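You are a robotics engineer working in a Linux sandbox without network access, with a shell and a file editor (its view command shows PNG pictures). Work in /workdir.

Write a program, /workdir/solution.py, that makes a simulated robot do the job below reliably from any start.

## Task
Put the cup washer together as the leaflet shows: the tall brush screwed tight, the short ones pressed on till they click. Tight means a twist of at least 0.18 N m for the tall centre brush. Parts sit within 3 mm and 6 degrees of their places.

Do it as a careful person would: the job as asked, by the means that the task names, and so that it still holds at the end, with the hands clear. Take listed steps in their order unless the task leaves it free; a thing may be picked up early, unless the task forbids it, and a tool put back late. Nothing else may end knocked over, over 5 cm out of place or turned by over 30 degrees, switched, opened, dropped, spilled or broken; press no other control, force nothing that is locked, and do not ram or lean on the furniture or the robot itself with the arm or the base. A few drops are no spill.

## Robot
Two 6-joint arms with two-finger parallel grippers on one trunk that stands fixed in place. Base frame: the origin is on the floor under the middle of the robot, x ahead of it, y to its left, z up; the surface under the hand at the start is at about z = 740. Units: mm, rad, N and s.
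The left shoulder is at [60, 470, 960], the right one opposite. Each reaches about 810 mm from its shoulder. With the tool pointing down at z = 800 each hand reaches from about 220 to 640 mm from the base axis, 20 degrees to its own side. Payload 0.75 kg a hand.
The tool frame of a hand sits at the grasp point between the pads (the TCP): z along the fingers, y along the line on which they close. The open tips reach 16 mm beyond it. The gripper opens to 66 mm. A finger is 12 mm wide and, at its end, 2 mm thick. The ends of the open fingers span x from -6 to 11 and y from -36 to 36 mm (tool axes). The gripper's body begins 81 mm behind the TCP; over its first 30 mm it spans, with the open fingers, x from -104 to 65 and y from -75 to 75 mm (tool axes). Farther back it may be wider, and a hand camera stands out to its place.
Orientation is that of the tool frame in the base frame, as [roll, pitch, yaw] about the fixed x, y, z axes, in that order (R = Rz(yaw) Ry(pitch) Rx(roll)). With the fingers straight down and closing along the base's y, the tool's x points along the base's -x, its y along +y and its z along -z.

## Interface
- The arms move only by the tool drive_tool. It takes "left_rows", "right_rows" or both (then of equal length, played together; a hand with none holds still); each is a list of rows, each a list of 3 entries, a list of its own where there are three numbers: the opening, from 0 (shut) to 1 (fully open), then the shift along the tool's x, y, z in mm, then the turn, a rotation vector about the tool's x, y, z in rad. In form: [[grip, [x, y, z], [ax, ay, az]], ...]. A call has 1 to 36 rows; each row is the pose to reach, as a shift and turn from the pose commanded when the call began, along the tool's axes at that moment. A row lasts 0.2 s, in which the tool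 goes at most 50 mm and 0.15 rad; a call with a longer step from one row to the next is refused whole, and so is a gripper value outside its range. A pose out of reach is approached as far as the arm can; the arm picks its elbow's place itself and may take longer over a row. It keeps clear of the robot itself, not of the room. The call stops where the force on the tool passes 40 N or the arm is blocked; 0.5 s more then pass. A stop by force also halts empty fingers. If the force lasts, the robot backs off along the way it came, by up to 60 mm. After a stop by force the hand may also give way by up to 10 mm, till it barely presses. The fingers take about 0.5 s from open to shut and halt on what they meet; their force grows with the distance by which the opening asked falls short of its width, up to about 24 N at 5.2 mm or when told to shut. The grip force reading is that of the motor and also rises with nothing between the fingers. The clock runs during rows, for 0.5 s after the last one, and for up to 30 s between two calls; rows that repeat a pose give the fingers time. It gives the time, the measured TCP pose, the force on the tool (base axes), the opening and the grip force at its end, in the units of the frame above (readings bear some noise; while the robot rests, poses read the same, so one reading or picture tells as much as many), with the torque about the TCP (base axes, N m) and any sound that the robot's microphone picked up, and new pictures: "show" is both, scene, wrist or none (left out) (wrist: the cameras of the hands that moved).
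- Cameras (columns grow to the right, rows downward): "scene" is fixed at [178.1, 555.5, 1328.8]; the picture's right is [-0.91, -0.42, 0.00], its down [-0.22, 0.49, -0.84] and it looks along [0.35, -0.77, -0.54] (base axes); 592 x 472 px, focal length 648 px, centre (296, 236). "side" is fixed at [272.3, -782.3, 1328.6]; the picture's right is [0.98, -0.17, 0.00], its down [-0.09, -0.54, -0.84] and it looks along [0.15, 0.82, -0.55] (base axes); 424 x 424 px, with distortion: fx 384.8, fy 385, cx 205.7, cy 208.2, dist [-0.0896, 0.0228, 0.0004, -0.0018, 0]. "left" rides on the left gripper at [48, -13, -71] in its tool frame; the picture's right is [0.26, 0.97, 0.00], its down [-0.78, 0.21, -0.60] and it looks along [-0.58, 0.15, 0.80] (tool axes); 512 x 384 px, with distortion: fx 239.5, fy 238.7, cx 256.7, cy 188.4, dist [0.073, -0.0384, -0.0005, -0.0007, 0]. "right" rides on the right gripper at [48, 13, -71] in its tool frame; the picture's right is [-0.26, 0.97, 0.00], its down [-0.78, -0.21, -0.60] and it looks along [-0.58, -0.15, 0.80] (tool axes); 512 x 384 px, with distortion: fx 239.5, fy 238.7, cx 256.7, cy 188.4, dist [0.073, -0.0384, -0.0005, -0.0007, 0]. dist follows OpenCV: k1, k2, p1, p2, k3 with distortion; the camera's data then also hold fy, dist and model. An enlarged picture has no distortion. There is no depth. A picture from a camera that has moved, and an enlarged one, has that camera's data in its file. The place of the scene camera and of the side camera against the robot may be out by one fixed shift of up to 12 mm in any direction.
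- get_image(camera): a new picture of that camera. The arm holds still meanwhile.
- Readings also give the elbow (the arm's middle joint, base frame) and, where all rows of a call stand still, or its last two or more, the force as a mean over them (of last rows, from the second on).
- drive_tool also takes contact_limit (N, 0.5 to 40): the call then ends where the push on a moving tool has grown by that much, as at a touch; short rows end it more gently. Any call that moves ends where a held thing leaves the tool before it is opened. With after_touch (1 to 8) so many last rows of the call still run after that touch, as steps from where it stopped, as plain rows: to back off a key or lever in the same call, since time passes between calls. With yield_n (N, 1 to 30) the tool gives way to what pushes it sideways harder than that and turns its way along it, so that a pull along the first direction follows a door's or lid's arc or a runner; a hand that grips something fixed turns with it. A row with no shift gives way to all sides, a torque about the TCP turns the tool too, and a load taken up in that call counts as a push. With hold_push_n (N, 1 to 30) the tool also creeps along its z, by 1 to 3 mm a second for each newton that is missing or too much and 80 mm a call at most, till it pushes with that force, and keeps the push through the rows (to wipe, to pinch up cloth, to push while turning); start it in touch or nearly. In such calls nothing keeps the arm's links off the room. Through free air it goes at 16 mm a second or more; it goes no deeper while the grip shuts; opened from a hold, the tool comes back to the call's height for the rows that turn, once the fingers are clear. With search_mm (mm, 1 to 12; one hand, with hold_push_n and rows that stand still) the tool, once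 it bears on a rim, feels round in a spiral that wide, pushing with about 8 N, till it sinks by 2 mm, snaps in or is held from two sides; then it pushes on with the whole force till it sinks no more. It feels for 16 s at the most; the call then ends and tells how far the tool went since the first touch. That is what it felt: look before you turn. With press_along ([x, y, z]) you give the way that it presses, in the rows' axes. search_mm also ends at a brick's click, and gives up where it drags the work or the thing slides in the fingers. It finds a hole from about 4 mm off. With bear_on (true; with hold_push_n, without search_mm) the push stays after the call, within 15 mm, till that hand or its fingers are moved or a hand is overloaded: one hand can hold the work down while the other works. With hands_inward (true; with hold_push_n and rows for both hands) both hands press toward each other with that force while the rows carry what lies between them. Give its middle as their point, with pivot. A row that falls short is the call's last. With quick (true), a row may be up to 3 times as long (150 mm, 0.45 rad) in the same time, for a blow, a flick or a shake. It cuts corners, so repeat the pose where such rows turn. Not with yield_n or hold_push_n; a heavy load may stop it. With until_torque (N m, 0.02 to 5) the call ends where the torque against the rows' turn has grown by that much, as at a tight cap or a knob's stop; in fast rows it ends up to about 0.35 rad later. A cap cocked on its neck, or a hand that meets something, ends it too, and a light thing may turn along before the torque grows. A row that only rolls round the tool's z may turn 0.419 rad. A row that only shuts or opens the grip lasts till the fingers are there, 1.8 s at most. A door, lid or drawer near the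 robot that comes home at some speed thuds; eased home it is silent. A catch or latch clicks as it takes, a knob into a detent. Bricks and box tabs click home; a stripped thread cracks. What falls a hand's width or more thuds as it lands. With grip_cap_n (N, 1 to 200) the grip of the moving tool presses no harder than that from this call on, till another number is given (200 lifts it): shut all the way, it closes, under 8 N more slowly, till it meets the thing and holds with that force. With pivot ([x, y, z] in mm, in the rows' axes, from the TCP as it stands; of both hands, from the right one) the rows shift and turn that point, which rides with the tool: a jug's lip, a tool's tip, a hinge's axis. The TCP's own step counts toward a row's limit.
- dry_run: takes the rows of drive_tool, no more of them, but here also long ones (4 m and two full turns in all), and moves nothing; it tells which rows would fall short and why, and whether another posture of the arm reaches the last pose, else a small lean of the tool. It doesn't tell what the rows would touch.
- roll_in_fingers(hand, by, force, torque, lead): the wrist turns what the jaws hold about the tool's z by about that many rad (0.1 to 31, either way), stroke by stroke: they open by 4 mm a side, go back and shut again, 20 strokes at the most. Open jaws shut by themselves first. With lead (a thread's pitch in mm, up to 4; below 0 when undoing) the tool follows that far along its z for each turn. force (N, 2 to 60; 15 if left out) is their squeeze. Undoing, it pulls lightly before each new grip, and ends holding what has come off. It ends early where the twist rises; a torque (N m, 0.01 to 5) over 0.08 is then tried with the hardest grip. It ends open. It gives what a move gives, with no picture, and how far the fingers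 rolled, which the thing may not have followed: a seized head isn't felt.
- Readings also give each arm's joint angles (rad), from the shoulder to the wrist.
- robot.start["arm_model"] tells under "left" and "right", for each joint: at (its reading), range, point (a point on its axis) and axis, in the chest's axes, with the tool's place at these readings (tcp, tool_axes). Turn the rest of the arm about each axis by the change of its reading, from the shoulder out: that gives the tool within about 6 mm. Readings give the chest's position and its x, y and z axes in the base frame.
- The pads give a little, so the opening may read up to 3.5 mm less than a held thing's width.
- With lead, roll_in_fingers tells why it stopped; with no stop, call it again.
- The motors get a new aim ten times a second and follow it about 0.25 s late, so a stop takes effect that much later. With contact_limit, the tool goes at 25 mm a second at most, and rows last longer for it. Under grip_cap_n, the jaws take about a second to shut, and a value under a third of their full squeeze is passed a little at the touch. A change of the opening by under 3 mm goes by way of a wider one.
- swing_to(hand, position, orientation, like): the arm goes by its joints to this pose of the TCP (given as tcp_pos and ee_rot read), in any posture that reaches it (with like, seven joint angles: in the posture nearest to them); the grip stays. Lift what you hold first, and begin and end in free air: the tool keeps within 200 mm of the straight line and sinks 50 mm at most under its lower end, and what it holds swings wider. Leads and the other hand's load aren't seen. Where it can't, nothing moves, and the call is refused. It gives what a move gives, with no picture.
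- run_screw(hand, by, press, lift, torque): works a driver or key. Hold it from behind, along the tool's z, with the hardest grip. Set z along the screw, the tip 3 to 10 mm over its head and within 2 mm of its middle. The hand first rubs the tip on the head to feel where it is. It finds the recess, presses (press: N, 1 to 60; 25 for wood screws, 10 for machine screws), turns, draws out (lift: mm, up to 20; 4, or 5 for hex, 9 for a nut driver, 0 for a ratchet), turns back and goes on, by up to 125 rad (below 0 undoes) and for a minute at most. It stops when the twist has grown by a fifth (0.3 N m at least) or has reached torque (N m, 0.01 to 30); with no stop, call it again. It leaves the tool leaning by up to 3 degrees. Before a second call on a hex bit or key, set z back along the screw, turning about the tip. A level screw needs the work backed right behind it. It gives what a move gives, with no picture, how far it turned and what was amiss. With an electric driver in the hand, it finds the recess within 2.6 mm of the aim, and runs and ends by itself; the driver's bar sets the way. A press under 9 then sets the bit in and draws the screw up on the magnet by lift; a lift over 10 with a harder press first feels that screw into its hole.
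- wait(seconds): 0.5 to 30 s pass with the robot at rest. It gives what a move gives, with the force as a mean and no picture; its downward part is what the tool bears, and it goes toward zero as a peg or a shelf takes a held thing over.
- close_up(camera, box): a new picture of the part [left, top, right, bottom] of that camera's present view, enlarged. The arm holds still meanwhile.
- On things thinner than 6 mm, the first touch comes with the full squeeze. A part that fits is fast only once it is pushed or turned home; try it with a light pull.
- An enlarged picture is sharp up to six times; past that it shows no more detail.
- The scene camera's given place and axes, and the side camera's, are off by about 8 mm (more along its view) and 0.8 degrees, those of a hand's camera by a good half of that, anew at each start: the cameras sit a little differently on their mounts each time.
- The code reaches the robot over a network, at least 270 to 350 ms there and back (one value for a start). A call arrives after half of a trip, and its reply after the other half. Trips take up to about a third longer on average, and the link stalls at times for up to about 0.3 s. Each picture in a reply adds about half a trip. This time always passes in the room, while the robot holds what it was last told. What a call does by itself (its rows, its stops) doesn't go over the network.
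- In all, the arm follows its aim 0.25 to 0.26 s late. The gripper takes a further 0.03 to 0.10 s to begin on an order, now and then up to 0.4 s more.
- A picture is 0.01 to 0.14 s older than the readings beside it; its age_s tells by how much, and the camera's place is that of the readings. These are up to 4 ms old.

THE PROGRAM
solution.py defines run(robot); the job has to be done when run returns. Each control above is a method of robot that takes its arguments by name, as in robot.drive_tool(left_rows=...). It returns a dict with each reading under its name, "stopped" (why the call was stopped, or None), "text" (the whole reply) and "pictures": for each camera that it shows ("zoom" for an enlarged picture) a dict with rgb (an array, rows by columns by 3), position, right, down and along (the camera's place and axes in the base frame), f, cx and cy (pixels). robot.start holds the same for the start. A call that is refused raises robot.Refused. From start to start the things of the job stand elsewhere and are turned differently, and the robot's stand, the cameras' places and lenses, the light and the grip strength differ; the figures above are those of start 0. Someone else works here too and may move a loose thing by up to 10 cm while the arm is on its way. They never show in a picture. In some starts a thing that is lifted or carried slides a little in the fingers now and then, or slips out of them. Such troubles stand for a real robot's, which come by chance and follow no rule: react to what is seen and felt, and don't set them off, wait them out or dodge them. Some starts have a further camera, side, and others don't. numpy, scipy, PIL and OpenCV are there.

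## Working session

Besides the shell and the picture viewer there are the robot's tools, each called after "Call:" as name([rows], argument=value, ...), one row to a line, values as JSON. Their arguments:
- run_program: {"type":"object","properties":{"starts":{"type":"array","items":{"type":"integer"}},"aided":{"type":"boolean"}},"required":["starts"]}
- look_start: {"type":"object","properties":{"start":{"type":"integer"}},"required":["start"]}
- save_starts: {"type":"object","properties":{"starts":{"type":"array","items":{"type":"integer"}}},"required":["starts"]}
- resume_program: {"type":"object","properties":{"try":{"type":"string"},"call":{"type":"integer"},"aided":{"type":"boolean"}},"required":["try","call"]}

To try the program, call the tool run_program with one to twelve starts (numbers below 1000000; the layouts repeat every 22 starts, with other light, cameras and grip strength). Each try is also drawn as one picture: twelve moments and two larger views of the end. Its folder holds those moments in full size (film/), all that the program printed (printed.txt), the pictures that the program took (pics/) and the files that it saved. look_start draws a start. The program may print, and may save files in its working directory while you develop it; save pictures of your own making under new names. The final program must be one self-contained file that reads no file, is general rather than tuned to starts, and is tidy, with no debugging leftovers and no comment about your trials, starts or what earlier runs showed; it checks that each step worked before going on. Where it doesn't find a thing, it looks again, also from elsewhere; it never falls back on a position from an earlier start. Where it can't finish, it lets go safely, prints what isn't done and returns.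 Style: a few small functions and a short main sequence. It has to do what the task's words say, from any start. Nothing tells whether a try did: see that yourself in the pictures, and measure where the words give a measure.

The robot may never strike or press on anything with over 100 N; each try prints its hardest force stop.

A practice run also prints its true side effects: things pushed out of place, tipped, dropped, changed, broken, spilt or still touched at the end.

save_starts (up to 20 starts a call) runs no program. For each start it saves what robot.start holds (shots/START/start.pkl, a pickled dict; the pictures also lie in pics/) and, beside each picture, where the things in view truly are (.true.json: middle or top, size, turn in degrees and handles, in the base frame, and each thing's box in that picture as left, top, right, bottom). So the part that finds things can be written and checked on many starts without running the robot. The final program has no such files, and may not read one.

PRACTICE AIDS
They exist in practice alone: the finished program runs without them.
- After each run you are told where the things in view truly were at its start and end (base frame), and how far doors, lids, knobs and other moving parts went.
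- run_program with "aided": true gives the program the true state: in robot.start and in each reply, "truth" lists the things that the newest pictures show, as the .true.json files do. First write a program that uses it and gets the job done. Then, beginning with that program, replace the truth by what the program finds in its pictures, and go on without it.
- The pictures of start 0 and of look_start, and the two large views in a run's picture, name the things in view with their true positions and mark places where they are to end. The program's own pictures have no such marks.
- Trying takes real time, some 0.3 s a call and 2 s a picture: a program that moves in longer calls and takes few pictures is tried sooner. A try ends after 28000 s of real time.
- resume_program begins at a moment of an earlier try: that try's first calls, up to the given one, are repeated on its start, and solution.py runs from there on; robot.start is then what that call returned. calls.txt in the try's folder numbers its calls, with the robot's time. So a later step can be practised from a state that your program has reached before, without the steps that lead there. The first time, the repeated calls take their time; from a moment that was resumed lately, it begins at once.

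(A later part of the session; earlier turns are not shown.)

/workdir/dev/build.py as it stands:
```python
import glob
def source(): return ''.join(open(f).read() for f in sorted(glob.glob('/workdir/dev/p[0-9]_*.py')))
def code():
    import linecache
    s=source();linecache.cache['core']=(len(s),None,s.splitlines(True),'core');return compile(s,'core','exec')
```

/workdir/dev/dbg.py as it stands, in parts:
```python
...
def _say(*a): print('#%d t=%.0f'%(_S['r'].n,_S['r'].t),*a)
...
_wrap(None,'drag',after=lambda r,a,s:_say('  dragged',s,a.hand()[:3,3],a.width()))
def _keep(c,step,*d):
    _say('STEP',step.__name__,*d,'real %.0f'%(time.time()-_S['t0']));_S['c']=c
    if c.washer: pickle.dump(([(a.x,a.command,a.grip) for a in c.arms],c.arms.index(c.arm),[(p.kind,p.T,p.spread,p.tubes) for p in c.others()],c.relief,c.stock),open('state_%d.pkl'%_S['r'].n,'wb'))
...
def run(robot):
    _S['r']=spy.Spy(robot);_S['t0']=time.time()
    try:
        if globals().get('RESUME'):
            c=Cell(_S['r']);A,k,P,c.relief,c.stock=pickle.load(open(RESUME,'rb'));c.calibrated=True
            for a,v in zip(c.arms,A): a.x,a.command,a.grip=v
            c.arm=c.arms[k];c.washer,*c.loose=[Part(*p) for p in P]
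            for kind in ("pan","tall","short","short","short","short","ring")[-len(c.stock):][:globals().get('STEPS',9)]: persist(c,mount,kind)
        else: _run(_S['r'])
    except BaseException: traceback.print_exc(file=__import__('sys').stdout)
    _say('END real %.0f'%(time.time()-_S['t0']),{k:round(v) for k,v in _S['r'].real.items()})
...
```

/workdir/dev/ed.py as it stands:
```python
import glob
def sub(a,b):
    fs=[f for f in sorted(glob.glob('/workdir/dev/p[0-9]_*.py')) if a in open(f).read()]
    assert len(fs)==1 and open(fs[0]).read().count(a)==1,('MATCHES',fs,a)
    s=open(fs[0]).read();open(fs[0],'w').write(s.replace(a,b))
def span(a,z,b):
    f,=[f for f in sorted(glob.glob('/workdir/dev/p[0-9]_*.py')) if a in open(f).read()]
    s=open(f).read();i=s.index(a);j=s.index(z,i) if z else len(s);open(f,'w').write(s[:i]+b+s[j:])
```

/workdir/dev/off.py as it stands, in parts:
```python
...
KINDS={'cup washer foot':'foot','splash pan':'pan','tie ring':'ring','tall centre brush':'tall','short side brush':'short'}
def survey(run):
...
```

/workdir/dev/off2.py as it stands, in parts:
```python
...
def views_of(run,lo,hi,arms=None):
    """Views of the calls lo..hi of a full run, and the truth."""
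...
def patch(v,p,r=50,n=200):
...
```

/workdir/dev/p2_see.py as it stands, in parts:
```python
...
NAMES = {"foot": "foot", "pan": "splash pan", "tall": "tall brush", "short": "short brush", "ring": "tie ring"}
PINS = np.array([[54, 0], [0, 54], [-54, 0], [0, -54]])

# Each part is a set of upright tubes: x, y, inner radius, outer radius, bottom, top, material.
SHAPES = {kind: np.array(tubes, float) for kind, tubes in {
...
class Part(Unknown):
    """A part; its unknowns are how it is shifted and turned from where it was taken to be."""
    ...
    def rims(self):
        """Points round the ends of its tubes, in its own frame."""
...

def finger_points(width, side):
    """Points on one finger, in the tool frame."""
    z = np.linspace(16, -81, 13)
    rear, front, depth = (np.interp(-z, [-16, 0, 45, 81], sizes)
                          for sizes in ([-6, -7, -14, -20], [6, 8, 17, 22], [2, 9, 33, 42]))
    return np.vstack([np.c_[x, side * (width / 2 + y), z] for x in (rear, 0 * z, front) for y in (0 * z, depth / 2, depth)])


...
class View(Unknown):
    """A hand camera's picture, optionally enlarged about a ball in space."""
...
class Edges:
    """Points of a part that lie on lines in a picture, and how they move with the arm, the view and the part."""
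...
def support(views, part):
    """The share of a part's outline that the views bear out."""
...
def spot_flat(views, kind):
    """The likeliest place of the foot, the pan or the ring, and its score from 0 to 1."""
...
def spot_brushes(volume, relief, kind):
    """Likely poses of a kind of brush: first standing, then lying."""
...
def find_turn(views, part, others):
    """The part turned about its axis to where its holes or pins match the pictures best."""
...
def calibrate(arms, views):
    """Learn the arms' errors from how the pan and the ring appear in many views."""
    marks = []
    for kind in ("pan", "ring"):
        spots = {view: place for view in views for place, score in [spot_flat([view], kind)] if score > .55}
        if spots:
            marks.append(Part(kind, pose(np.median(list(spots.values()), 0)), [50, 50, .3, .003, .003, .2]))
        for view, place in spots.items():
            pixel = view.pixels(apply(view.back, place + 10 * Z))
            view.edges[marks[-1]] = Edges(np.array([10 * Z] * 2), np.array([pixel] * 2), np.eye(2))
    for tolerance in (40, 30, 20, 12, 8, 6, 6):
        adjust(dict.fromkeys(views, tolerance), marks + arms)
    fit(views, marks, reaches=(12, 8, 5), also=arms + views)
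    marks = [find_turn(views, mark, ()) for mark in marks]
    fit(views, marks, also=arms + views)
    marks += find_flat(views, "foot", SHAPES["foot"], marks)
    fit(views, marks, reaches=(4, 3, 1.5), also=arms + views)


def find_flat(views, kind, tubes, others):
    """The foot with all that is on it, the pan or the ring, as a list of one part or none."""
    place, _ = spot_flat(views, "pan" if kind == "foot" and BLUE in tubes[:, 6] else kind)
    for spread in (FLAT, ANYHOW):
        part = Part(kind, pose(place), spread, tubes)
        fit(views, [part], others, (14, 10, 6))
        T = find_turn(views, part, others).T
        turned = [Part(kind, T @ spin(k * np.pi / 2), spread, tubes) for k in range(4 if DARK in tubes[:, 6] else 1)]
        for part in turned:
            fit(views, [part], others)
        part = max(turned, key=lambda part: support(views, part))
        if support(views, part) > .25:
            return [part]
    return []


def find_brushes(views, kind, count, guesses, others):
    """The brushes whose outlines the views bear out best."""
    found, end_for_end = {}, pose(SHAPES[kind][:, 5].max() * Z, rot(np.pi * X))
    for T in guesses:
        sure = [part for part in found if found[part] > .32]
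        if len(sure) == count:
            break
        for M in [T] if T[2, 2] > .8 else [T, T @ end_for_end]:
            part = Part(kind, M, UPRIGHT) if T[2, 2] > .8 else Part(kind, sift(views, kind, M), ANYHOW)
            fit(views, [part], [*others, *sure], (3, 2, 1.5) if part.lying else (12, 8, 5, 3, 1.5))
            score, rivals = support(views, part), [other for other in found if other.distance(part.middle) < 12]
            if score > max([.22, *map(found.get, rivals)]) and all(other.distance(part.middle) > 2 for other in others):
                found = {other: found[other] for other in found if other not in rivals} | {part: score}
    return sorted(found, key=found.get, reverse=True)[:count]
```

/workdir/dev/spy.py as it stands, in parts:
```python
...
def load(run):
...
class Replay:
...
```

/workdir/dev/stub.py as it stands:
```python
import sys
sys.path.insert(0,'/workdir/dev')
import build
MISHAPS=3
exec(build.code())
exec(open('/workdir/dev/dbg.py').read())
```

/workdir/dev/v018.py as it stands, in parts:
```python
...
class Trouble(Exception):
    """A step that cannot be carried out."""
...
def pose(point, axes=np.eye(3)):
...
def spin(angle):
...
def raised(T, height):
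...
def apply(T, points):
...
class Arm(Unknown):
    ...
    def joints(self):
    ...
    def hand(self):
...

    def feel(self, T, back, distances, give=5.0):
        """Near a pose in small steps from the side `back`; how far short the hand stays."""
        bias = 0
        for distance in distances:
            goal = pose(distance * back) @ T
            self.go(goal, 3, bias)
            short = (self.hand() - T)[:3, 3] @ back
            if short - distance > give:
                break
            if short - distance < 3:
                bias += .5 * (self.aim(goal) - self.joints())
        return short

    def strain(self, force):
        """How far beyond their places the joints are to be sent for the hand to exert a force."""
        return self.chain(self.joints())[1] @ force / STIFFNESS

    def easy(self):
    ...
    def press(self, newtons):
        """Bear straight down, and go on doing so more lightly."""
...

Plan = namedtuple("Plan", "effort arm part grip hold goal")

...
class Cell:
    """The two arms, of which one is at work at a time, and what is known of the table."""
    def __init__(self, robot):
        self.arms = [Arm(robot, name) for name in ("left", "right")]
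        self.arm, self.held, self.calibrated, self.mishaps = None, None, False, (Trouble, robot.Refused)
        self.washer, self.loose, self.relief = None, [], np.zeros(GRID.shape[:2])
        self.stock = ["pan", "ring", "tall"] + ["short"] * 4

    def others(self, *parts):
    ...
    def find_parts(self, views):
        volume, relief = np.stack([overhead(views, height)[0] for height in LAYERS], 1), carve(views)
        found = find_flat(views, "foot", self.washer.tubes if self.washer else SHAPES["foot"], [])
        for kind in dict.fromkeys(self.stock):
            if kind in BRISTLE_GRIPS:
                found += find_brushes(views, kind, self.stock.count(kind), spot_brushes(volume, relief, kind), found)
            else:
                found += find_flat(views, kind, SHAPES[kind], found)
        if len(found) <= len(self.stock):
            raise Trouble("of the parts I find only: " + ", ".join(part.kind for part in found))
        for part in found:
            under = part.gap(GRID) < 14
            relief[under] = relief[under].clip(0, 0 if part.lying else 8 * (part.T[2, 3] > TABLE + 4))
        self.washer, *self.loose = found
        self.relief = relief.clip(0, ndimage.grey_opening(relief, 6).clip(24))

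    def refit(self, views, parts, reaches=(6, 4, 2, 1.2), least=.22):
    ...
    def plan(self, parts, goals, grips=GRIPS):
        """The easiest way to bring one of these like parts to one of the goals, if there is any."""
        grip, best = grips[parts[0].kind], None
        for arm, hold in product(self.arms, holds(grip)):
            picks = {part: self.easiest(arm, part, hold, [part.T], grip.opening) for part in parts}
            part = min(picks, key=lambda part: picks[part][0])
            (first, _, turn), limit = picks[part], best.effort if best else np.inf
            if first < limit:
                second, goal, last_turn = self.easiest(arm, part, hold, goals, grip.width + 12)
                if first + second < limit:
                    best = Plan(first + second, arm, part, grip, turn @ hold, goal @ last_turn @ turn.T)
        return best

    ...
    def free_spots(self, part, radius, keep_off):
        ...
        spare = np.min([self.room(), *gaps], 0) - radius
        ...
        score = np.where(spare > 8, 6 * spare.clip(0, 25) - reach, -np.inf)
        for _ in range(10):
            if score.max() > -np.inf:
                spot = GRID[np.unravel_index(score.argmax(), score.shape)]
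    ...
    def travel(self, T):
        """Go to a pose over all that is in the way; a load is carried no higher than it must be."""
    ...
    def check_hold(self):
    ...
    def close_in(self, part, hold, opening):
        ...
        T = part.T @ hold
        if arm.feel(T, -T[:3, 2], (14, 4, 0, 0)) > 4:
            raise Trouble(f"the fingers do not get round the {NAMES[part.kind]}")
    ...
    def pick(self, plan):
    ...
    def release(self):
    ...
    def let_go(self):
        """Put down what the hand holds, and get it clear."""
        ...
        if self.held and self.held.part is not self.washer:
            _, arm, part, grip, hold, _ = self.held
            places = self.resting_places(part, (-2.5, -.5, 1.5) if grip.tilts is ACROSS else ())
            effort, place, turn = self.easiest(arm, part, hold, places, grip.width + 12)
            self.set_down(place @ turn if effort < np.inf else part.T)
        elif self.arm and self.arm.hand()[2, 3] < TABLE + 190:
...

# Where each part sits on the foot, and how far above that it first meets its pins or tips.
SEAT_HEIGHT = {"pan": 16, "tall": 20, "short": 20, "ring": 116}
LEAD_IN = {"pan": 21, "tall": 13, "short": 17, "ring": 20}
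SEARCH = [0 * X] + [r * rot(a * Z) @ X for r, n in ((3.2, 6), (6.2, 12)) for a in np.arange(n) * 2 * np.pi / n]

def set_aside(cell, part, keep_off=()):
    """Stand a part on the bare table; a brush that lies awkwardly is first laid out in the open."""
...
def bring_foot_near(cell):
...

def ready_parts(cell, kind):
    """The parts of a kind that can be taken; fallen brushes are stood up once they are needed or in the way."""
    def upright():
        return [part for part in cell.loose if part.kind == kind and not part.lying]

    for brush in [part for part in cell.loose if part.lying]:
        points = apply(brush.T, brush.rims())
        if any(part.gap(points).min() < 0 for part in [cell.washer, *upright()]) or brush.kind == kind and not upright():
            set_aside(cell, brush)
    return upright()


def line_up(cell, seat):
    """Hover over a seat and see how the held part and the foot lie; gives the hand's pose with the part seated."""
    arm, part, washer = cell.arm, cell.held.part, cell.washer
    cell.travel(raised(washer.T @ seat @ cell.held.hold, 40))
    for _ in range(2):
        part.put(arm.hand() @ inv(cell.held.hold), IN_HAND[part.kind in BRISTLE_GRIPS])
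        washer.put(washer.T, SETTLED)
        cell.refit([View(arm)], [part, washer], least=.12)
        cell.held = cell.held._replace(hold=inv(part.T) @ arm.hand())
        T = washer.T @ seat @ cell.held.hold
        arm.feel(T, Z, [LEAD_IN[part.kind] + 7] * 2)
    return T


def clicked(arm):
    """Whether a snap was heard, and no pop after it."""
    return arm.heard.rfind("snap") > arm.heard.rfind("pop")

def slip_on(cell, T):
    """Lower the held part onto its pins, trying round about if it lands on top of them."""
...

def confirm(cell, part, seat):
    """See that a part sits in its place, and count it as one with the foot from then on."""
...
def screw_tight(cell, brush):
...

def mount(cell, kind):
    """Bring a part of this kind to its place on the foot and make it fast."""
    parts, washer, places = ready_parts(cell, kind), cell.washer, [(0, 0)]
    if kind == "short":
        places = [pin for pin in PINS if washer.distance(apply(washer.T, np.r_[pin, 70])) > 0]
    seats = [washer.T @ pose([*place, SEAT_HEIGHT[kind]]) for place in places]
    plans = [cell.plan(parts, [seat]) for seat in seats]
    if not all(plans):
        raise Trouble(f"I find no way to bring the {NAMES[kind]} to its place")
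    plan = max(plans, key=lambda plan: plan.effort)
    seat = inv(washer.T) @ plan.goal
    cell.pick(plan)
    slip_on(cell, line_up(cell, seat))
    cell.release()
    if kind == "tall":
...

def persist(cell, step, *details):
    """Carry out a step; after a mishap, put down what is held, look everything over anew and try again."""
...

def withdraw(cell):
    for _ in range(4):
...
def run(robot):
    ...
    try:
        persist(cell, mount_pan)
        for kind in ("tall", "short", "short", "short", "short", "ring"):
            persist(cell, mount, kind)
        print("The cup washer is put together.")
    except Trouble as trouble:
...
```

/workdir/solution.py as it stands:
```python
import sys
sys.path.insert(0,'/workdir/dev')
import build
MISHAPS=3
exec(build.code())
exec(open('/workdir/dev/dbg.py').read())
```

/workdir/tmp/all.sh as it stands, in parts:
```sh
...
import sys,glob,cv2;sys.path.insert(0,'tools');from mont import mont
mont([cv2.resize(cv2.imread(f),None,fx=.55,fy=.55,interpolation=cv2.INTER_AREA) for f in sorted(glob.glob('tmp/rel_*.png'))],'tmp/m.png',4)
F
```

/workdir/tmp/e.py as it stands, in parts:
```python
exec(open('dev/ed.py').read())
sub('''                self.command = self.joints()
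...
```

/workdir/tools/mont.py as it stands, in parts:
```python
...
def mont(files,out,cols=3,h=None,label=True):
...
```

```bash
cd /workdir && export OMP_NUM_THREADS=1 OPENBLAS_NUM_THREADS=1 && python - <<'E'
exec(open('dev/ed.py').read())
sub('= Edges(np.array([10 * Z] * 2)','= Edges(view, marks[-1], np.array([10 * Z] * 2)')
E
cat tmp/a7.py; rm tmp/cal_*.pkl; (python tmp/t20.py 018_start6 018_start8 018_start9 018_start0 018_start1 018_start2 & python tmp/t20.py 018_start10 018_start11 018_start12 018_start3 018_start5 018_start7; wait) 2>&1 | tail -30
```

```text
exec(open('dev/off2.py').read())
for run in sys.argv[1:]:
    arms,V,T=first('runs/'+run);c=Cell(arms[0].robot);c.arms=arms;t0=time.time()
    try: c.find_parts(V)
    except Trouble as e: print(run,e);c.relief=carve(V)
    o=[]
    for p in c.others():
        t=min((t for t in T if KINDS.get(t['name'])==p.kind),key=lambda t:norm(t['centre']-p.middle));o.append('%s %.2f/%.1f'%(p.kind,support(V,p),norm(t['centre']-p.middle)))
    print(run,round(time.time()-t0),*o)
    cv2.imwrite(f'tmp/rel_{run}.png',relief_im(c.relief))
runs/018_start10 [179, 182, 185, 190, 192, 204, 207]
 foot insp -0.1(0.77) ['-0.1(0.73)', '-0.2(0.73)', '0.0(0.84)']  pan ['0.4(0.69)', '0.3(0.69)']  foot hover ['0.0(0.60)', '0.1(0.66)'] true rel 0.0
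runs/018_start11 [230, 233, 236, 242, 244, 255, 258]
 foot insp 0.4(0.70) ['0.5(0.72)', '0.5(0.71)', '0.4(0.83)']  pan ['0.1(0.51)', '0.2(0.60)']  foot hover ['0.4(0.45)', '0.3(0.49)'] true rel 1.0
runs/018_start12 [269, 272, 275, 280, 282, 292, 295]
 foot insp 0.4(0.78) ['0.5(0.79)', '0.4(0.80)', '0.3(0.83)']  pan ['0.5(0.76)', '0.9(0.67)']  foot hover ['-0.0(0.55)', '-0.0(0.55)'] true rel 0.0
runs/018_start3 [181, 184, 187, 192, 194, 206, 209]
 foot insp -0.4(0.77) ['-0.4(0.72)', '-0.4(0.72)', '-0.3(0.85)']  pan ['-0.4(0.67)', '-0.4(0.69)']  foot hover ['-0.0(0.26)', '-1.8(0.43)'] true rel 0.0
runs/018_start5 [278, 281, 284, 289, 291, 302, 305]
 foot insp -0.5(0.82) ['-0.5(0.81)', '-0.6(0.75)', '-0.5(0.83)']  pan ['-0.5(0.74)', '-0.5(0.79)']  foot hover ['-0.6(0.27)', '-1.2(0.41)'] true rel 0.0
runs/018_start7 [289, 292, 295, 300, 302, 314, 317]
 foot insp 0.0(0.71) ['0.2(0.64)', '0.0(0.73)', '0.0(0.84)']  pan ['-0.1(0.69)', '0.1(0.55)']  foot hover ['1.1(0.48)', '0.2(0.63)'] true rel 2.0
runs/018_start6 [179, 182, 185, 189, 191, 202, 205]
 foot insp -0.1(0.78) ['-0.1(0.71)', '-0.2(0.72)', '0.0(0.83)']  pan ['0.3(0.78)', '0.2(0.75)']  foot hover ['-0.8(0.29)', '0.5(0.37)'] true rel 0.0
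runs/018_start8 [177, 180, 183, 188, 190, 200, 203]
 foot insp -0.2(0.74) ['-0.3(0.72)', '-0.2(0.80)', '-0.0(0.82)']  pan ['-0.9(0.70)', '-0.8(0.76)']  foot hover ['-0.5(0.41)', '-0.4(0.48)'] true rel 0.0
runs/018_start9 [311, 314, 317, 322, 324, 335, 338]
 foot insp -0.2(0.77) ['-0.3(0.70)', '-0.3(0.79)', '-0.2(0.83)']  pan ['-0.6(0.63)', '-0.7(0.60)']  foot hover ['-0.5(0.50)', '-0.7(0.60)'] true rel 0.0
runs/018_start0 [179, 182, 185, 191, 193, 204, 207]
 foot insp -0.1(0.81) ['-0.1(0.73)', '-0.2(0.76)', '-0.1(0.84)']  pan ['-0.6(0.62)', '-0.5(0.67)']  foot hover ['-0.1(0.42)', '0.6(0.43)'] true rel 0.0
runs/018_start1 [285, 288, 291, 296, 298, 309, 312]
 foot insp 0.1(0.82) ['0.1(0.87)', '0.1(0.74)', '0.2(0.83)']  pan ['-0.1(0.68)', '0.0(0.77)']  foot hover ['0.5(0.29)', '-0.1(0.41)'] true rel 0.0
runs/018_start2 [169, 172, 175, 180, 182, 193, 196]
 foot insp 0.5(0.82) ['0.5(0.79)', '0.5(0.85)', '0.6(0.84)']  pan ['1.3(0.73)', '1.3(0.70)']  foot hover ['1.1(0.25)', '0.8(0.37)'] true rel -1.0
```

```bash
cd /workdir && export OMP_NUM_THREADS=1 OPENBLAS_NUM_THREADS=1 && cat > tmp/t21.py <<'E'
exec(open('/workdir/dev/off2.py').read())
import re,glob
out=[]
for run in sys.argv[1:]:
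    run='runs/'+run
    L=open(run+'/out.txt').read().split('\n')
    S={int(f.split('_')[-1][:-4]):pickle.load(open(f,'rb')) for f in glob.glob(run+'/state_*.pkl')}
    R=spy.Replay(run);arms=[Arm(R,n) for n in('left','right')]
    for a,v in zip(arms,S[min(S)][0]): a.x=v[0]
    arms,V,T=views_of(run,0,99999,arms);V={v.n:v for v in V}
    vec=lambda l,k:np.array(l.split('[')[k].split(']')[0].split(),float)
    for l,m in zip(L,L[1:]):
        if 'refit 1' in l and 'refit 1 foot' in m and l.split()[0]==m.split()[0]:
            n=int(l.split()[0][1:]);kind=l.split()[4];v=V[n];tr=R.calls[n-1][2]['truth']
            if 'err' not in l or 'err' not in m: continue
            tf=[t for t in tr if 'foot' in t['name']][0];tp=min((t for t in tr if KINDS.get(t['name'])==kind),key=lambda t:norm(t['centre']-vec(l,1)))
            if kind=='pan': W=Part('foot',pose([*vec(m,1)[:2],740])@spin(np.radians(tf['yaw'])))
            else:
                k,T0,_,tubes=S[max(k for k in S if k<n)][2][0];W=Part('foot',pose(vec(m,1)-18.5*Z,T0[:3,:3]),SETTLED,tubes)
            g=pose(vec(l,1)-[0,0,vec(l,3)[2]+SHAPES[kind][:,5].max()/2])@spin(np.radians(tp['yaw']))
            v.arm.robot=None
            out.append((run,n,kind,v,W,g,vec(l,2)[2]-vec(l,3)[2]))
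pickle.dump(out,open('tmp/hover_%s.pkl'%sys.argv[1],'wb'))
E
(python tmp/t21.py 018_start6 018_start8 018_start9 018_start0 018_start1 018_start2 & python tmp/t21.py 018_start10 018_start11 018_start12 018_start3 018_start5 018_start7; wait) 2>&1 | tail -30
cat > tmp/t22.py <<'E'
exec(open('/workdir/dev/off2.py').read())
import glob
D=sum((pickle.load(open(f,'rb')) for f in glob.glob('tmp/hover_*.pkl')),[])
for K in ('pan','ring','tall','short'):
  rows=[]
  for run,n,kind,v,W,g,drop in D:
    if kind!=K: continue
    s=[];e=[]
    for d in (-8,-4,0,4,8,12):
        p=Part(kind,raised(g,-d),IN_HAND[kind in BRISTLE_GRIPS]);fit([v],[p],[W],(3,2,1.2));s.append(support([v],p));e.append(g[2,3]-p.T[2,3]-drop)
    if abs(drop)>2.8 or abs(e[np.argmax(s)])>2.5: print(run,n,kind,'drop %.1f'%drop,np.round(s,2),np.round(e,1))
    else: rows.append(s)
  print(K,len(rows),np.mean(rows,0),np.min(rows,0))
E
python tmp/t22.py
```

```text
runs/018_start10 204 pan drop 6.8 [0.21 0.25 0.24 0.26 0.26 0.25] [-14.2 -10.9  -5.1  -3.3   0.2   3.8]
runs/018_start10 207 pan drop 4.8 [0.25 0.23 0.3  0.4  0.37 0.26] [-12.9  -8.1  -4.5   0.5   0.8   7.3]
runs/018_start12 292 pan drop 0.5 [0.22 0.26 0.27 0.28 0.24 0.19] [-8.1 -3.9  0.7  3.9  5.9 11.8]
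runs/018_start7 317 pan drop -1.2 [0.23 0.23 0.23 0.22 0.25 0.24] [-5.8 -3.1  1.2  4.6  9.5 12.9]
runs/018_start9 338 pan drop 0.4 [0.22 0.22 0.22 0.24 0.22 0.24] [-7.2 -4.7  0.   3.3  6.9 12.2]
pan 21 [0.21 0.24 0.33 0.28 0.22 0.2 ] [0.13 0.19 0.26 0.19 0.18 0.14]
runs/018_start3 567 ring drop 0.4 [0.18 0.17 0.22 0.2  0.15 0.32] [-8.2 -3.9 -0.5  4.4  8.8 11.7]
runs/018_start3 570 ring drop 0.8 [0.1  0.16 0.2  0.19 0.13 0.32] [-8.7 -4.1 -0.8  2.7  7.7 10.2]
runs/018_start1 662 ring drop 3.2 [0.07 0.55 0.56 0.51 0.13 0.12] [-10.8  -4.   -3.7  -3.1   4.9   9.3]
ring 17 [0.2  0.56 0.69 0.47 0.16 0.13] [0.05 0.26 0.42 0.17 0.06 0.04]
runs/018_start6 247 tall drop 4.7 [0.09 0.13 0.4  0.6  0.18 0.14] [-12.4  -8.8  -4.7  -0.4   3.3   6.9]
runs/018_start6 250 tall drop 5.8 [0.11 0.16 0.4  0.61 0.16 0.14] [-13.7  -9.7  -5.9  -1.5   2.1   6.1]
runs/018_start8 246 tall drop 4.8 [0.1  0.08 0.28 0.66 0.21 0.14] [-12.8  -8.7  -4.7  -0.3   3.2   7. ]
runs/018_start8 249 tall drop 5.1 [0.09 0.18 0.24 0.62 0.22 0.11] [-13.   -8.8  -5.2  -0.9   2.7   7.1]
tall 20 [0.12 0.21 0.68 0.18 0.1  0.08] [0.06 0.09 0.58 0.08 0.07 0.05]
runs/018_start11 438 short drop 4.5 [0.22 0.18 0.31 0.38 0.26 0.2 ] [-12.7  -8.5  -4.   -0.8   3.5   7.5]
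runs/018_start11 441 short drop 4.1 [0.14 0.26 0.32 0.26 0.23 0.26] [-12.1  -7.8  -3.8   0.    3.7   8.2]
runs/018_start12 470 short drop 1.0 [0.34 0.48 0.45 0.27 0.28 0.27] [-9.  -4.7 -1.2  3.   7.  10.9]
runs/018_start12 473 short drop 2.4 [0.31 0.48 0.53 0.3  0.29 0.28] [-10.4  -5.9  -2.6   1.6   5.6   9.6]
runs/018_start5 571 short drop -0.3 [0.41 0.5  0.49 0.32 0.24 0.26] [-7.6 -3.6  0.2  4.4  8.3 12.1]
runs/018_start5 615 short drop 5.5 [0.35 0.3  0.43 0.51 0.4  0.24] [-13.4  -9.5  -5.6  -1.8   2.5   6.7]
runs/018_start5 618 short drop 5.1 [0.37 0.34 0.47 0.58 0.4  0.28] [-13.1  -9.2  -5.6  -1.5   2.8   6.8]
runs/018_start7 739 short drop 4.8 [0.33 0.26 0.35 0.43 0.34 0.28] [-12.6  -8.8  -4.6  -0.7   3.2   7.2]
runs/018_start7 742 short drop 4.2 [0.31 0.25 0.35 0.41 0.36 0.25] [-12.2  -8.   -4.2  -0.3   3.7   7.9]
runs/018_start7 825 short drop 0.9 [0.43 0.5  0.49 0.43 0.32 0.28] [-8.8 -4.7 -1.1  3.1  7.1 10.9]
runs/018_start7 828 short drop 1.2 [0.39 0.47 0.46 0.44 0.3  0.27] [-9.2 -5.  -1.3  2.8  6.8 10.8]
runs/018_start9 511 short drop -0.9 [0.3  0.45 0.43 0.27 0.26 0.23] [-7.1 -2.8  0.8  4.9  9.  12.8]
runs/018_start9 514 short drop -0.2 [0.33 0.5  0.46 0.3  0.35 0.32] [-7.8 -3.8  0.   4.1  8.3 12.2]
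runs/018_start9 658 short drop -0.4 [0.33 0.34 0.47 0.56 0.3  0.3 ] [-7.1 -3.8  0.6  4.5  8.4 12.4]
runs/018_start2 416 short drop 0.5 [0.51 0.55 0.53 0.41 0.35 0.33] [-8.5 -4.3 -0.6  3.4  7.7 11.5]
runs/018_start2 459 short drop 8.8 [0.34 0.37 0.37 0.48 0.45 0.41] [-16.8 -12.8  -8.9  -4.7  -0.6   3. ]
runs/018_start2 462 short drop 8.7 [0.39 0.37 0.47 0.5  0.43 0.34] [-16.7 -12.7  -8.5  -4.8  -0.6   3.4]
runs/018_start2 503 short drop 0.0 [0.38 0.48 0.47 0.41 0.31 0.3 ] [-7.9 -3.8 -0.   3.9  7.9 11.9]
short 64 [0.33 0.37 0.48 0.38 0.28 0.26] [0.2  0.19 0.37 0.25 0.16 0.18]
```

```bash
cd /workdir && cat > dev/tries.py <<'E'
import sys,re,glob
for run in sorted(glob.glob('/workdir/runs/%s_start*'%sys.argv[1]),key=lambda r:int(r.split('start')[1])):
    L=open(run+'/out.txt').read().split('\n');o=[];on=False
    for l,m in zip(L,L[1:]):
        if 'GRASP' in l: on=False;kind=l.split()[3];o.append('| %s%s'%(kind,l.split()[4][0].upper()))
        if 'refit 1' in l and 'refit 1 foot' in m and l.split()[0]==m.split()[0]:
            on=True;sup=(l.split('sup ')[1][1:4],m.split('sup ')[1][1:4])
        if on and ' feel 0 short' in l: o.append(('(%s %s)'%sup if sup else '')+l.split('short ')[1].split()[0]);sup=None
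        if on and 'press' in l: o.append('p');on=kind!='tall'
        if 'Mishap' in l: o.append('['+l[8:40]+']');on=False
    print(run.split('/')[-1],*o)
E
python dev/tries.py 018
```

```text
018_start0 | ringR | footR | panR (.25 .64)-0.2 p | tallL (.72 .48)2.4 p | shortR (.47 .66)0.4 p | shortR (.49 .66)0.6 p | shortL (.49 .64)1.1 p | shortL (.55 .56)1.5 p | ringR (.69 .60)1.4 p
018_start1 | ringR [the tie ring is not in the finge] [stopped in row 1 (right hand): t] | ringR | footR | panR (.29 .68)2.0 p | tallL (.65 .67)2.7 p | shortL (.49 .79)2.5 p | shortL (.44 .66)2.0 p | shortL (.49 .75)0.8 p | shortL (.56 .56)1.1 p | ringR (.64 .56)29.1 18.5 18.0 2.7 p
018_start2 | ringR | footR | panR (.37 .67)0.9 p | tallL (.71 .61)3.2 p | shortL (.54 .72)0.1 p | shortL (.57 .69)0.6 p | shortL (.33 .66)7.7 p | shortL (.53 .62)0.3 p | ringR (.66 .63)0.8 p
018_start3 | ringR | footR | panR (.26 .53)0.7 p | tallL (.76 .55)2.7 p | shortR (.37 .73)0.9 p | shortR (.45 .57)0.3 p | shortL (.49 .67)0.8 p | shortL (.54 .45)0.0 p | ringR (.70 .63)1.1 p
018_start5 | ringR [the fingers do not get round the] | ringR | footR | panR (.30 .67)27.0 1.5 p | tallL (.73 .63)2.4 p | shortL (.52 .84)1.5 p | shortL (.52 .74)1.9 p | shortL (.49 .69)0.5 p | shortL (.47 .54)5.3 p | ringR (.70 .57)3.4 p
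018_start6 | ringR | footR | panR (.45 .61)0.5 p | tallL (.37 .60)9.0 8.6 8.7 8.7 8.9 8.8 9.1 17.3 19.1 19.0 19.1 19.1 5.2 p [the tall brush is not where it s] [of the parts I find only: foot, ] | tallR [the tall brush is not where it s] [of the parts I find only: foot, ]
018_start7 | ringR [the tie ring is not in the finge] [stopped in row 1 (right hand): t] | ringR | footR | panR (.25 .74)17.7 17.8 19.1 20.1 16.7 16.7 16.8 17.9 18.4 18.1 17.9 18.5 18.5 18.3 17.9 17.5 16.3 17.1 17.7 [the splash pan does not go on] | panR (.29 .72)0.4 p | tallL (.73 .64)3.7 p | shortL (.32 .82)4.7 p | shortL (.52 .72)0.5 p | shortL (.45 .71)0.6 p | shortL | shortR | shortR (.46 .49)1.2 p | ringR (.65 .59)1.0 p
018_start8 | ringR | footR | panR (.37 .66)1.5 p | tallL (.26 .55)8.6 17.3 8.4 8.6 18.9 18.6 8.6 7.8 p | shortL (.42 .72)1.8 p | shortL (.41 .70)1.3 p | shortL (.44 .69)1.3 p | shortL (.49 .54)1.1 p | ringR (.72 .61)1.4 p
018_start9 | ringR | shortL | footR [the foot is not where it should ] | footR | panR (.23 .78)1.1 p | tallL (.77 .59)2.3 p | shortL (.47 .84)3.8 p | shortL (.54 .72)11.4 1.4 p | shortL (.33 .65)13.8 2.4 p | shortL (.50 .46)0.5 p | ringR [stopped in row 11 (right hand): ] | ringR [stopped in row 12 (right hand): ] | ringR (.58 .59)0.8 p
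018_start10 | ringR | footR | panR (.30 .77)4.5 p | tallL [stopped in row 11 (left hand): t] | tallL (.61 .46)3.2 p | shortR (.49 .75)1.3 p | shortR (.51 .58)0.9 p | shortL (.46 .72)0.2 p | shortL (.51 .50)1.2 p | ringR (.67 .57)0.6 p
018_start11 | ringR | shortR | footR | panR (.32 .58)-0.5 p | tallL (.72 .42)2.1 p | shortR (.31 .72)3.3 p | shortR (.49 .67)1.3 p | shortL (.54 .71)0.4 p | shortL (.35 .50)2.1 p | ringR (.67 .56)0.7 p
018_start12 | ringR | footR [the foot is not where it should ] | footR | panR (.32 .75)1.4 p | tallL (.70 .60)3.4 p | shortL (.53 .57)22.6 18.6 18.6 19.0 18.9 18.5 18.3 0.7 p p p 17.6 17.7 17.6 17.7 17.3 17.5 17.5 17.0 16.8 16.8 2.4 p p p [the short brush does not go on] [of the parts I find only: foot, ] [of the parts I find only: foot, ]
```

```bash
cd /workdir && export OMP_NUM_THREADS=1 OPENBLAS_NUM_THREADS=1 && python - <<'E'
exec(open('dev/ed.py').read())
span('''    def feel(self''','''    def strain(''','''    def feel(self, T, back, distances, give=5.0):
        """Near a pose in small steps from the side `back`, till one falls short three times; how far off the hand stays."""
        bias = 0
        for distance in distances:
            goal = pose(distance * back) @ T
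            for _ in range(3):
                self.go(goal, 3, bias)
                lag = (self.hand() - goal)[:3, 3] @ back
                if lag < (10 if distance == distances[0] else 3):
                    bias += .35 * (self.aim(goal) - self.joints())
                if lag < give:
                    break
            else:
                break
        return distance + lag

''')
sub("(14, 4, 0, 0)) > 4:","(14, 4, 0, 0), give=2.5) > 4:")
# origin of a pick
sub('"effort arm part grip hold goal"','"effort arm part grip hold origin goal"')
sub("grip, turn @ hold, goal @","grip, turn @ hold, part.T, goal @")
sub("_, arm, part, grip, hold, _ = self.held","_, arm, part, grip, hold, origin, _ = self.held")
sub("else part.T)","else origin)")
sub('''        for _ in range(10):
            if score.max()''','''        for _ in range(16):
            if score.max()''')
# seats
sub('''# Where each part sits on the foot, and how far above that it first meets its pins or tips.
SEAT_HEIGHT = {"pan": 16, "tall": 20, "short": 20, "ring": 116}
''','''# How far above its seat each part first meets its pins or tips.
''')
sub('''[-54, 0], [0, -54]])
''','''[-54, 0], [0, -54]])
SEAT_HEIGHT = {"pan": 16, "tall": 20, "short": 20, "ring": 116}
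''')
sub('''def finger_points(''','''def free_seats(washer, kind):
    """The poses on the foot that are still open to a kind of part."""
    places = [pin for pin in PINS if washer.distance(apply(washer.T, np.r_[pin, 70])) > 0] if kind == "short" else [(0, 0)]
    return [washer.T @ pose([*place, SEAT_HEIGHT[kind]]) for place in places]


def finger_points(''')
span('''def find_flat(''','''def find_brushes(''','''def find_flat(views, kind, tubes, others, guesses=()):
    """The foot with all that is on it, the pan or the ring, as a list of one part or none."""
    place, _ = spot_flat(views, "pan" if kind == "foot" and BLUE in tubes[:, 6] else kind)
    found = {}
    for spread, guess in product((FLAT, ANYHOW), (pose(place), *guesses)):
        if spread is ANYHOW and max(found.values()) > .33:
            break
        part = Part(kind, guess, spread, tubes)
        fit(views, [part], others, (14, 10, 6))
        T = find_turn(views, part, others).T
        for quarter in range(4 if DARK in tubes[:, 6] else 1):
            part = Part(kind, T @ spin(quarter * np.pi / 2), spread, tubes)
            fit(views, [part], others)
            found[part] = support(views, part) - .03 * (spread is ANYHOW)
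    return [max(found, key=found.get)] if max(found.values()) > .22 else []


''')
span('''        found = find_flat(views, "foot", self.washer''','''        if len(found) <= len''','''        last = [self.washer.T] if self.washer else []
        found = find_flat(views, "foot", self.washer.tubes if last else SHAPES["foot"], [], last)
        for kind in dict.fromkeys(self.stock):
            seats = free_seats(found[0], kind) if last and found and kind == self.stock[0] else []
            if kind in BRISTLE_GRIPS:
                found += find_brushes(views, kind, self.stock.count(kind), [*spot_brushes(volume, relief, kind), *seats], found)
            else:
                found += find_flat(views, kind, SHAPES[kind], found, seats)
''')
sub('''SEARCH = [0 * X] + [r * rot(a * Z) @ X for r, n in ((3.2, 6), (6.2, 12)) for a in np.arange(n) * 2 * np.pi / n]''',
'''SEARCH = [spin(angle) for angle in (0, 0, .025, -.025)] + [pose(2.5 * rot(2.4 * k * Z) @ X) for k in range(7)]''')
span('''def ready_parts(''','''def clicked(''','''def ready_parts(cell, kind):
    """The parts of a kind to take next; fallen brushes are stood up once they are needed or in the way."""
    def upright():
        return [part for part in cell.loose if part.kind == kind and not part.lying]

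    for brush in [part for part in cell.loose if part.lying]:
        points = apply(brush.T, brush.rims())
        if any(part.gap(points).min() < 0 for part in [cell.washer, *upright()]) or brush.kind == kind and not upright():
            set_aside(cell, brush)
    return [part for part in upright() if cell.washer.gap(part.middle) < 0] or upright()


def line_up(cell, seat):
    """See how the held part, which may have slid down, and the foot lie; gives the hand's pose with the part seated."""
    arm, part, washer = cell.arm, cell.held.part, cell.washer
    views, spread = [View(arm)], IN_HAND[part.kind in BRISTLE_GRIPS]
    trials = [Part(part.kind, raised(arm.hand() @ inv(cell.held.hold), -drop), spread) for drop in (0, 3, 6, 9)]
    for trial in trials:
        fit(views, [trial], [washer], (3, 2, 1.2))
    part.put(max(trials, key=lambda trial: support(views, trial) + .15 * (trial is trials[0])).guess, spread)
    washer.put(washer.T, SETTLED)
    cell.refit(views, [part], least=.12)
    cell.refit(views, [washer])
    cell.held = cell.held._replace(hold=inv(part.T) @ arm.hand())
    return washer.T @ seat @ cell.held.hold


'''.replace('trials','guesses').replace('trial','guess'))
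span('''def slip_on(''','''def confirm(''','''def slip_on(cell, seat):
    """Lower the held part onto its pins, trying round about if it lands on top of them."""
    arm, kind = cell.arm, cell.held.part.kind
    lead_in, arm.heard = LEAD_IN[kind], ""
    cell.travel(raised(cell.washer.T @ seat @ cell.held.hold, 42))
    arm.feel(line_up(cell, seat), Z, [lead_in + 10] * 2)
    for offset in SEARCH:
        T = line_up(cell, seat @ offset)
        if arm.feel(T, Z, [lead_in + 9, lead_in + 6, *range(lead_in + 4, 2, -5), 0]) < .65 * lead_in:
            for newtons in (8, 14, 20) if kind == "short" else (3,):
                arm.press(newtons)
                if kind != "short" or clicked(arm):
                    return
        arm.go(raised(T, lead_in + 12), 4)
        cell.check_hold()
    raise Trouble(f"the {NAMES[kind]} does not go on")


def put_on(cell, kind):
    """Bring a part of this kind onto its pins, the most awkward seat first; gives the part and the seat."""
    parts = ready_parts(cell, kind)
    plans = filter(None, (cell.plan(parts, [seat]) for seat in free_seats(cell.washer, kind)))
    plan = max(plans, key=lambda plan: plan.effort, default=None)
    if not plan:
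        raise Trouble(f"I find no way to bring the {NAMES[kind]} to its place")
    seat = inv(cell.washer.T) @ plan.goal
    cell.pick(plan)
    slip_on(cell, seat)
    cell.release()
    plan.part.put(raised(cell.washer.T @ seat, 4 * (kind == "tall")), SETTLED)
    return plan.part, seat


''')
span('''def mount(cell''','''def persist(''','''def mount(cell, kind):
    """One step of the leaflet: a part put in its place, made fast and checked."""
    if kind == "pan":
        bring_foot_near(cell)
    if kind != "tall":
        return confirm(cell, *put_on(cell, kind))
    brush = next(part for part in cell.loose if part.kind == kind)
    if norm((brush.middle - cell.washer.middle)[:2]) > 4:
        put_on(cell, kind)
    screw_tight(cell, brush)
    confirm(cell, brush, pose(SEAT_HEIGHT[kind] * Z))


''')
span('''def persist(''','''def withdraw(''','''def persist(cell, kind):
    """Mount a part; after a mishap, put down what is held, look everything over anew and try again."""
    for attempt in range(9):
        try:
            if attempt or not cell.washer:
                cell.let_go()
                cell.survey(8 * attempt * rot(2.4 * attempt * Z) @ X)
            return mount(cell, kind)
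        except cell.mishaps as mishap:
            print("Mishap:", mishap)
    raise Trouble("too many mishaps in one step")


''')
sub('''        persist(cell, mount_pan)
        for kind in ("tall", "short", "short", "short", "short", "ring"):
            persist(cell, mount, kind)
''','''        for kind in ORDER:
            persist(cell, kind)
''')
sub('''        self.stock = ["pan", "ring", "tall"] + ["short"] * 4
''','''        self.stock = list(ORDER)
''')
sub('''SEAT_HEIGHT = {''','''ORDER = "pan", "tall", "short", "short", "short", "short", "ring"
SEAT_HEIGHT = {''')
sub("for kind in dict.fromkeys(self.stock):","for kind in filter(self.stock.count, SHAPES):")
s=open('dev/dbg.py').read()
s=s.replace("def _keep(c,step,*d):\n    _say('STEP',step.__name__,*d,","def _keep(c,*d):\n    _say('STEP',*d,").replace("persist(c,mount,kind)","persist(c,kind)").replace("c.calibrated=True","c.calibrated=True;c.stock.sort(key=ORDER.index)")
open('dev/dbg.py','w').write(s)
E
grep -n "Mishap\|found foot\|STEP" runs/018_start6/out.txt runs/018_start12/out.txt | cut -c1-150; ls runs/018_start6/state* runs/018_start12/state*
```

```text
runs/018_start6/out.txt:1:#0 t=0 STEP mount_pan real 0
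runs/018_start6/out.txt:2:#91 t=223   found foot [535.6 -70.  758.3] tilt 0.1 err [-4.4  4.  -0.7] truetilt 0 sup 0.60
runs/018_start6/out.txt:41:#228 t=538 STEP mount tall real 925
runs/018_start6/out.txt:68:Mishap: the tall brush is not where it should be
runs/018_start6/out.txt:69:#421 t=974   found foot [340.7 -10.8 758.6] tilt 0.3 err [-5.3  3.2 -0.4] truetilt 0 sup 0.20
runs/018_start6/out.txt:78:Mishap: of the parts I find only: foot, ring, short, short, short, short
runs/018_start6/out.txt:79:#512 t=1231   found foot [340.7 -11.1 758.6] tilt 0.3 err [-5.3  2.9 -0.4] truetilt 0 sup 0.31
runs/018_start6/out.txt:92:Mishap: the tall brush is not where it should be
runs/018_start6/out.txt:93:#625 t=1540   found foot [340.7 -11.1 758.6] tilt 0.3 err [-5.3  2.9 -0.4] truetilt 0 sup 0.20
runs/018_start6/out.txt:102:Mishap: of the parts I find only: foot, ring, short, short, short, short
runs/018_start12/out.txt:1:#0 t=0 STEP mount_pan real 0
runs/018_start12/out.txt:2:#91 t=227   found foot [531.2 -15.3 758.4] tilt 0.1 err [-3.8 -0.3 -0.6] truetilt 0 sup 0.57
runs/018_start12/out.txt:22:Mishap: the foot is not where it should be
runs/018_start12/out.txt:23:#229 t=593   found foot [479.9  26.2 758.9] tilt 0.3 err [-4.1  0.2 -0.1] truetilt 0 sup 0.51
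runs/018_start12/out.txt:55:#318 t=807 STEP mount tall real 1167
runs/018_start12/out.txt:83:#451 t=1070 STEP mount short real 1554
runs/018_start12/out.txt:120:Mishap: the short brush does not go on
runs/018_start12/out.txt:122:#680 t=1580   found foot [347.   34.1 758.5] tilt 0.2 err [-4.   0.1 -0.5] truetilt 0 sup 0.20
runs/018_start12/out.txt:130:Mishap: of the parts I find only: foot, ring, short, short, short
runs/018_start12/out.txt:131:#771 t=1841   found foot [347.   34.1 758.5] tilt 0.2 err [-4.   0.1 -0.5] truetilt 0 sup 0.20
runs/018_start12/out.txt:139:Mishap: of the parts I find only: foot, ring, short, short, short
runs/018_start12/state_318.pkl
runs/018_start12/state_451.pkl
runs/018_start6/state_228.pkl
```

```bash
cd /workdir && export OMP_NUM_THREADS=1 OPENBLAS_NUM_THREADS=1 && cat > dev/resurvey.py <<'E'
# offline: resurvey.py RUN:call ...
exec(open('/workdir/dev/off2.py').read())
import glob
for arg in sys.argv[1:]:
    run,n=arg.split(':');n=int(n);run='/workdir/runs/'+run
    S={int(f.split('_')[-1][:-4]):pickle.load(open(f,'rb')) for f in glob.glob(run+'/state_*.pkl')}
    R=spy.Replay(run);c=Cell(R);A,k,P,c.relief,stock=S[max([k for k in S if k<n] or [min(S)])]
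    for a,v in zip(c.arms,A): a.x=v[0]
    if min(S)<n: c.washer=Part(*P[0]);c.stock=sorted(stock,key=ORDER.index)
    _,V,T=views_of(run,n-86,n,c.arms);t0=time.time()
    try: c.find_parts(V)
    except Trouble as e: print(arg,e);continue
    o=[]
    for p in c.others():
        m=apply(p.T,SHAPES[p.kind][:,5].max()/2*Z)
        t=min((t for t in T if KINDS.get(t['name'])==p.kind),key=lambda t:norm(t['centre']-m));o.append('%s %.2f/%.1f z%.0f'%(p.kind,support(V,p),norm(t['centre']-m),p.T[2,3]-740))
    print(arg,len(V),round(time.time()-t0),*o)
E
(python dev/resurvey.py 018_start6:421 018_start6:512 018_start6:625 018_start7:539 & python dev/resurvey.py 018_start12:680 018_start12:771 $(grep -H "found foot" runs/018_start9/out.txt runs/018_start10/out.txt | sed 's/runs.\(.*\).out.txt:#\([0-9]*\).*/\1:\2/' | grep -v ":91") ; wait)
```

```text
018_start6:421 32 51 foot 0.33/6.0 z-0 ring 0.45/5.3 z-0 tall 0.66/5.7 z20 short 0.49/6.3 z8 short 0.46/6.6 z7 short 0.42/6.9 z8 short 0.35/6.8 z-1
018_start6:512 32 48 foot 0.31/6.1 z0 ring 0.47/5.2 z0 tall 0.64/5.6 z20 short 0.47/6.7 z8 short 0.46/6.3 z8 short 0.41/7.0 z8 short 0.37/6.8 z-1
018_start6:625 32 46 foot 0.32/6.0 z0 ring 0.45/5.1 z0 tall 0.64/5.7 z20 short 0.48/6.4 z8 short 0.47/6.3 z8 short 0.41/6.8 z7 short 0.35/6.9 z-1
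018_start7:539 32 25 foot 0.44/6.7 z0 pan 0.41/7.7 z0 ring 0.47/9.0 z0 tall 0.57/6.9 z8 short 0.52/6.2 z7 short 0.46/7.2 z7 short 0.44/5.8 z8 short 0.35/8.8 z18
018_start12:680 32 70 foot 0.41/4.5 z0 ring 0.44/3.1 z-0 short 0.47/4.0 z8 short 0.41/3.8 z8 short 0.40/4.1 z8 short 0.23/9.7 z28
018_start12:771 of the parts I find only: foot, ring, short, short, short
018_start9:269 32 54 foot 0.51/4.7 z0 pan 0.38/4.0 z-0 ring 0.41/5.0 z-1 tall 0.56/4.2 z8 short 0.44/3.3 z8 short 0.40/5.5 z-0 short 0.34/1.9 z-0 short 0.25/8.2 z0
018_start9:793 32 86 foot 0.49/2.4 z0 ring 0.46/5.7 z-0
018_start9:902 32 87 foot 0.50/2.4 z-0 ring 0.46/5.2 z-1
018_start10:338 32 25 foot 0.37/3.0 z0 ring 0.45/2.5 z-0 tall 0.55/3.3 z8 short 0.45/2.6 z8 short 0.41/3.0 z8 short 0.39/3.4 z-1 short 0.35/3.6 z-1
```

```bash
cd /workdir && export OMP_NUM_THREADS=1 OPENBLAS_NUM_THREADS=1 && python dev/moves.py runs/018_start12 short 600 680 | cut -c1-260 | head -5; cat > tmp/t23.py <<'E'
exec(open('/workdir/dev/off2.py').read())
run='runs/018_start12';S=pickle.load(open(run+'/state_451.pkl','rb'));R=spy.Replay(run);c=Cell(R)
for a,v in zip(c.arms,S[0]): a.x=v[0]
_,V,T=views_of(run,594,680,c.arms)
ims=[patch(v,[347,34,800],120,250) for v in V];ims=[i for i in ims if i is not None]
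mont(ims[:15],'tmp/m.png',5)
E
python tmp/t23.py
```

```text
600 (prev seen None) 1376.6 [([351.0, -12.0, 835.0], 56.0, 1), ([386.0, 160.0, 806.0], 90.0, 0), ([534.0, 160.0, 806.0], 90.0, 0), ([602.0, 160.0, 806.0], 90.0, 0)] L [444.1, 387.3, 957.5] R [362.0, -482.6, 1063.1]
```

View /workdir/tmp/m.png

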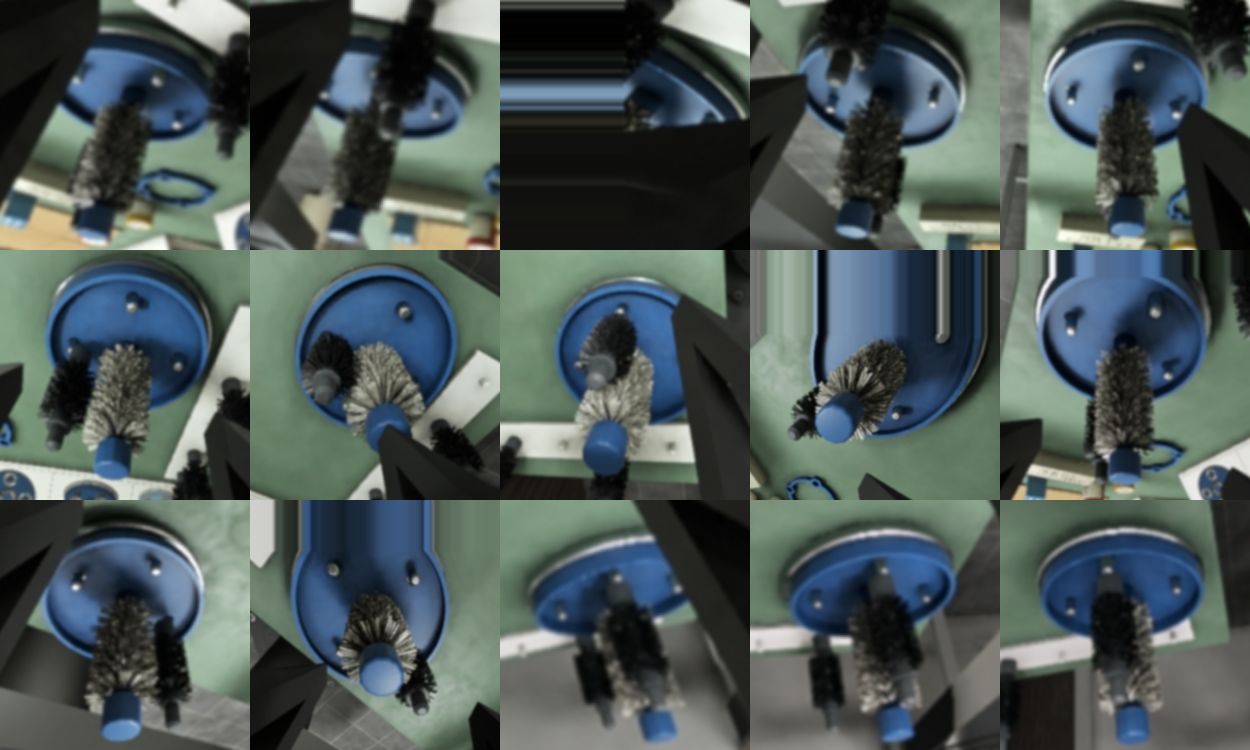

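```bash
cd /workdir
cp dev/stub.py solution.py; sed -i 's/MISHAPS=3/MISHAPS=5/' solution.py dev/stub.py; python -c "
import sys;sys.path.insert(0,'dev');import build;open('dev/v020.py','w').write(build.source())"; python -m pyflakes dev/v020.py
```

```text
python3.13: No module named pyflakes
```

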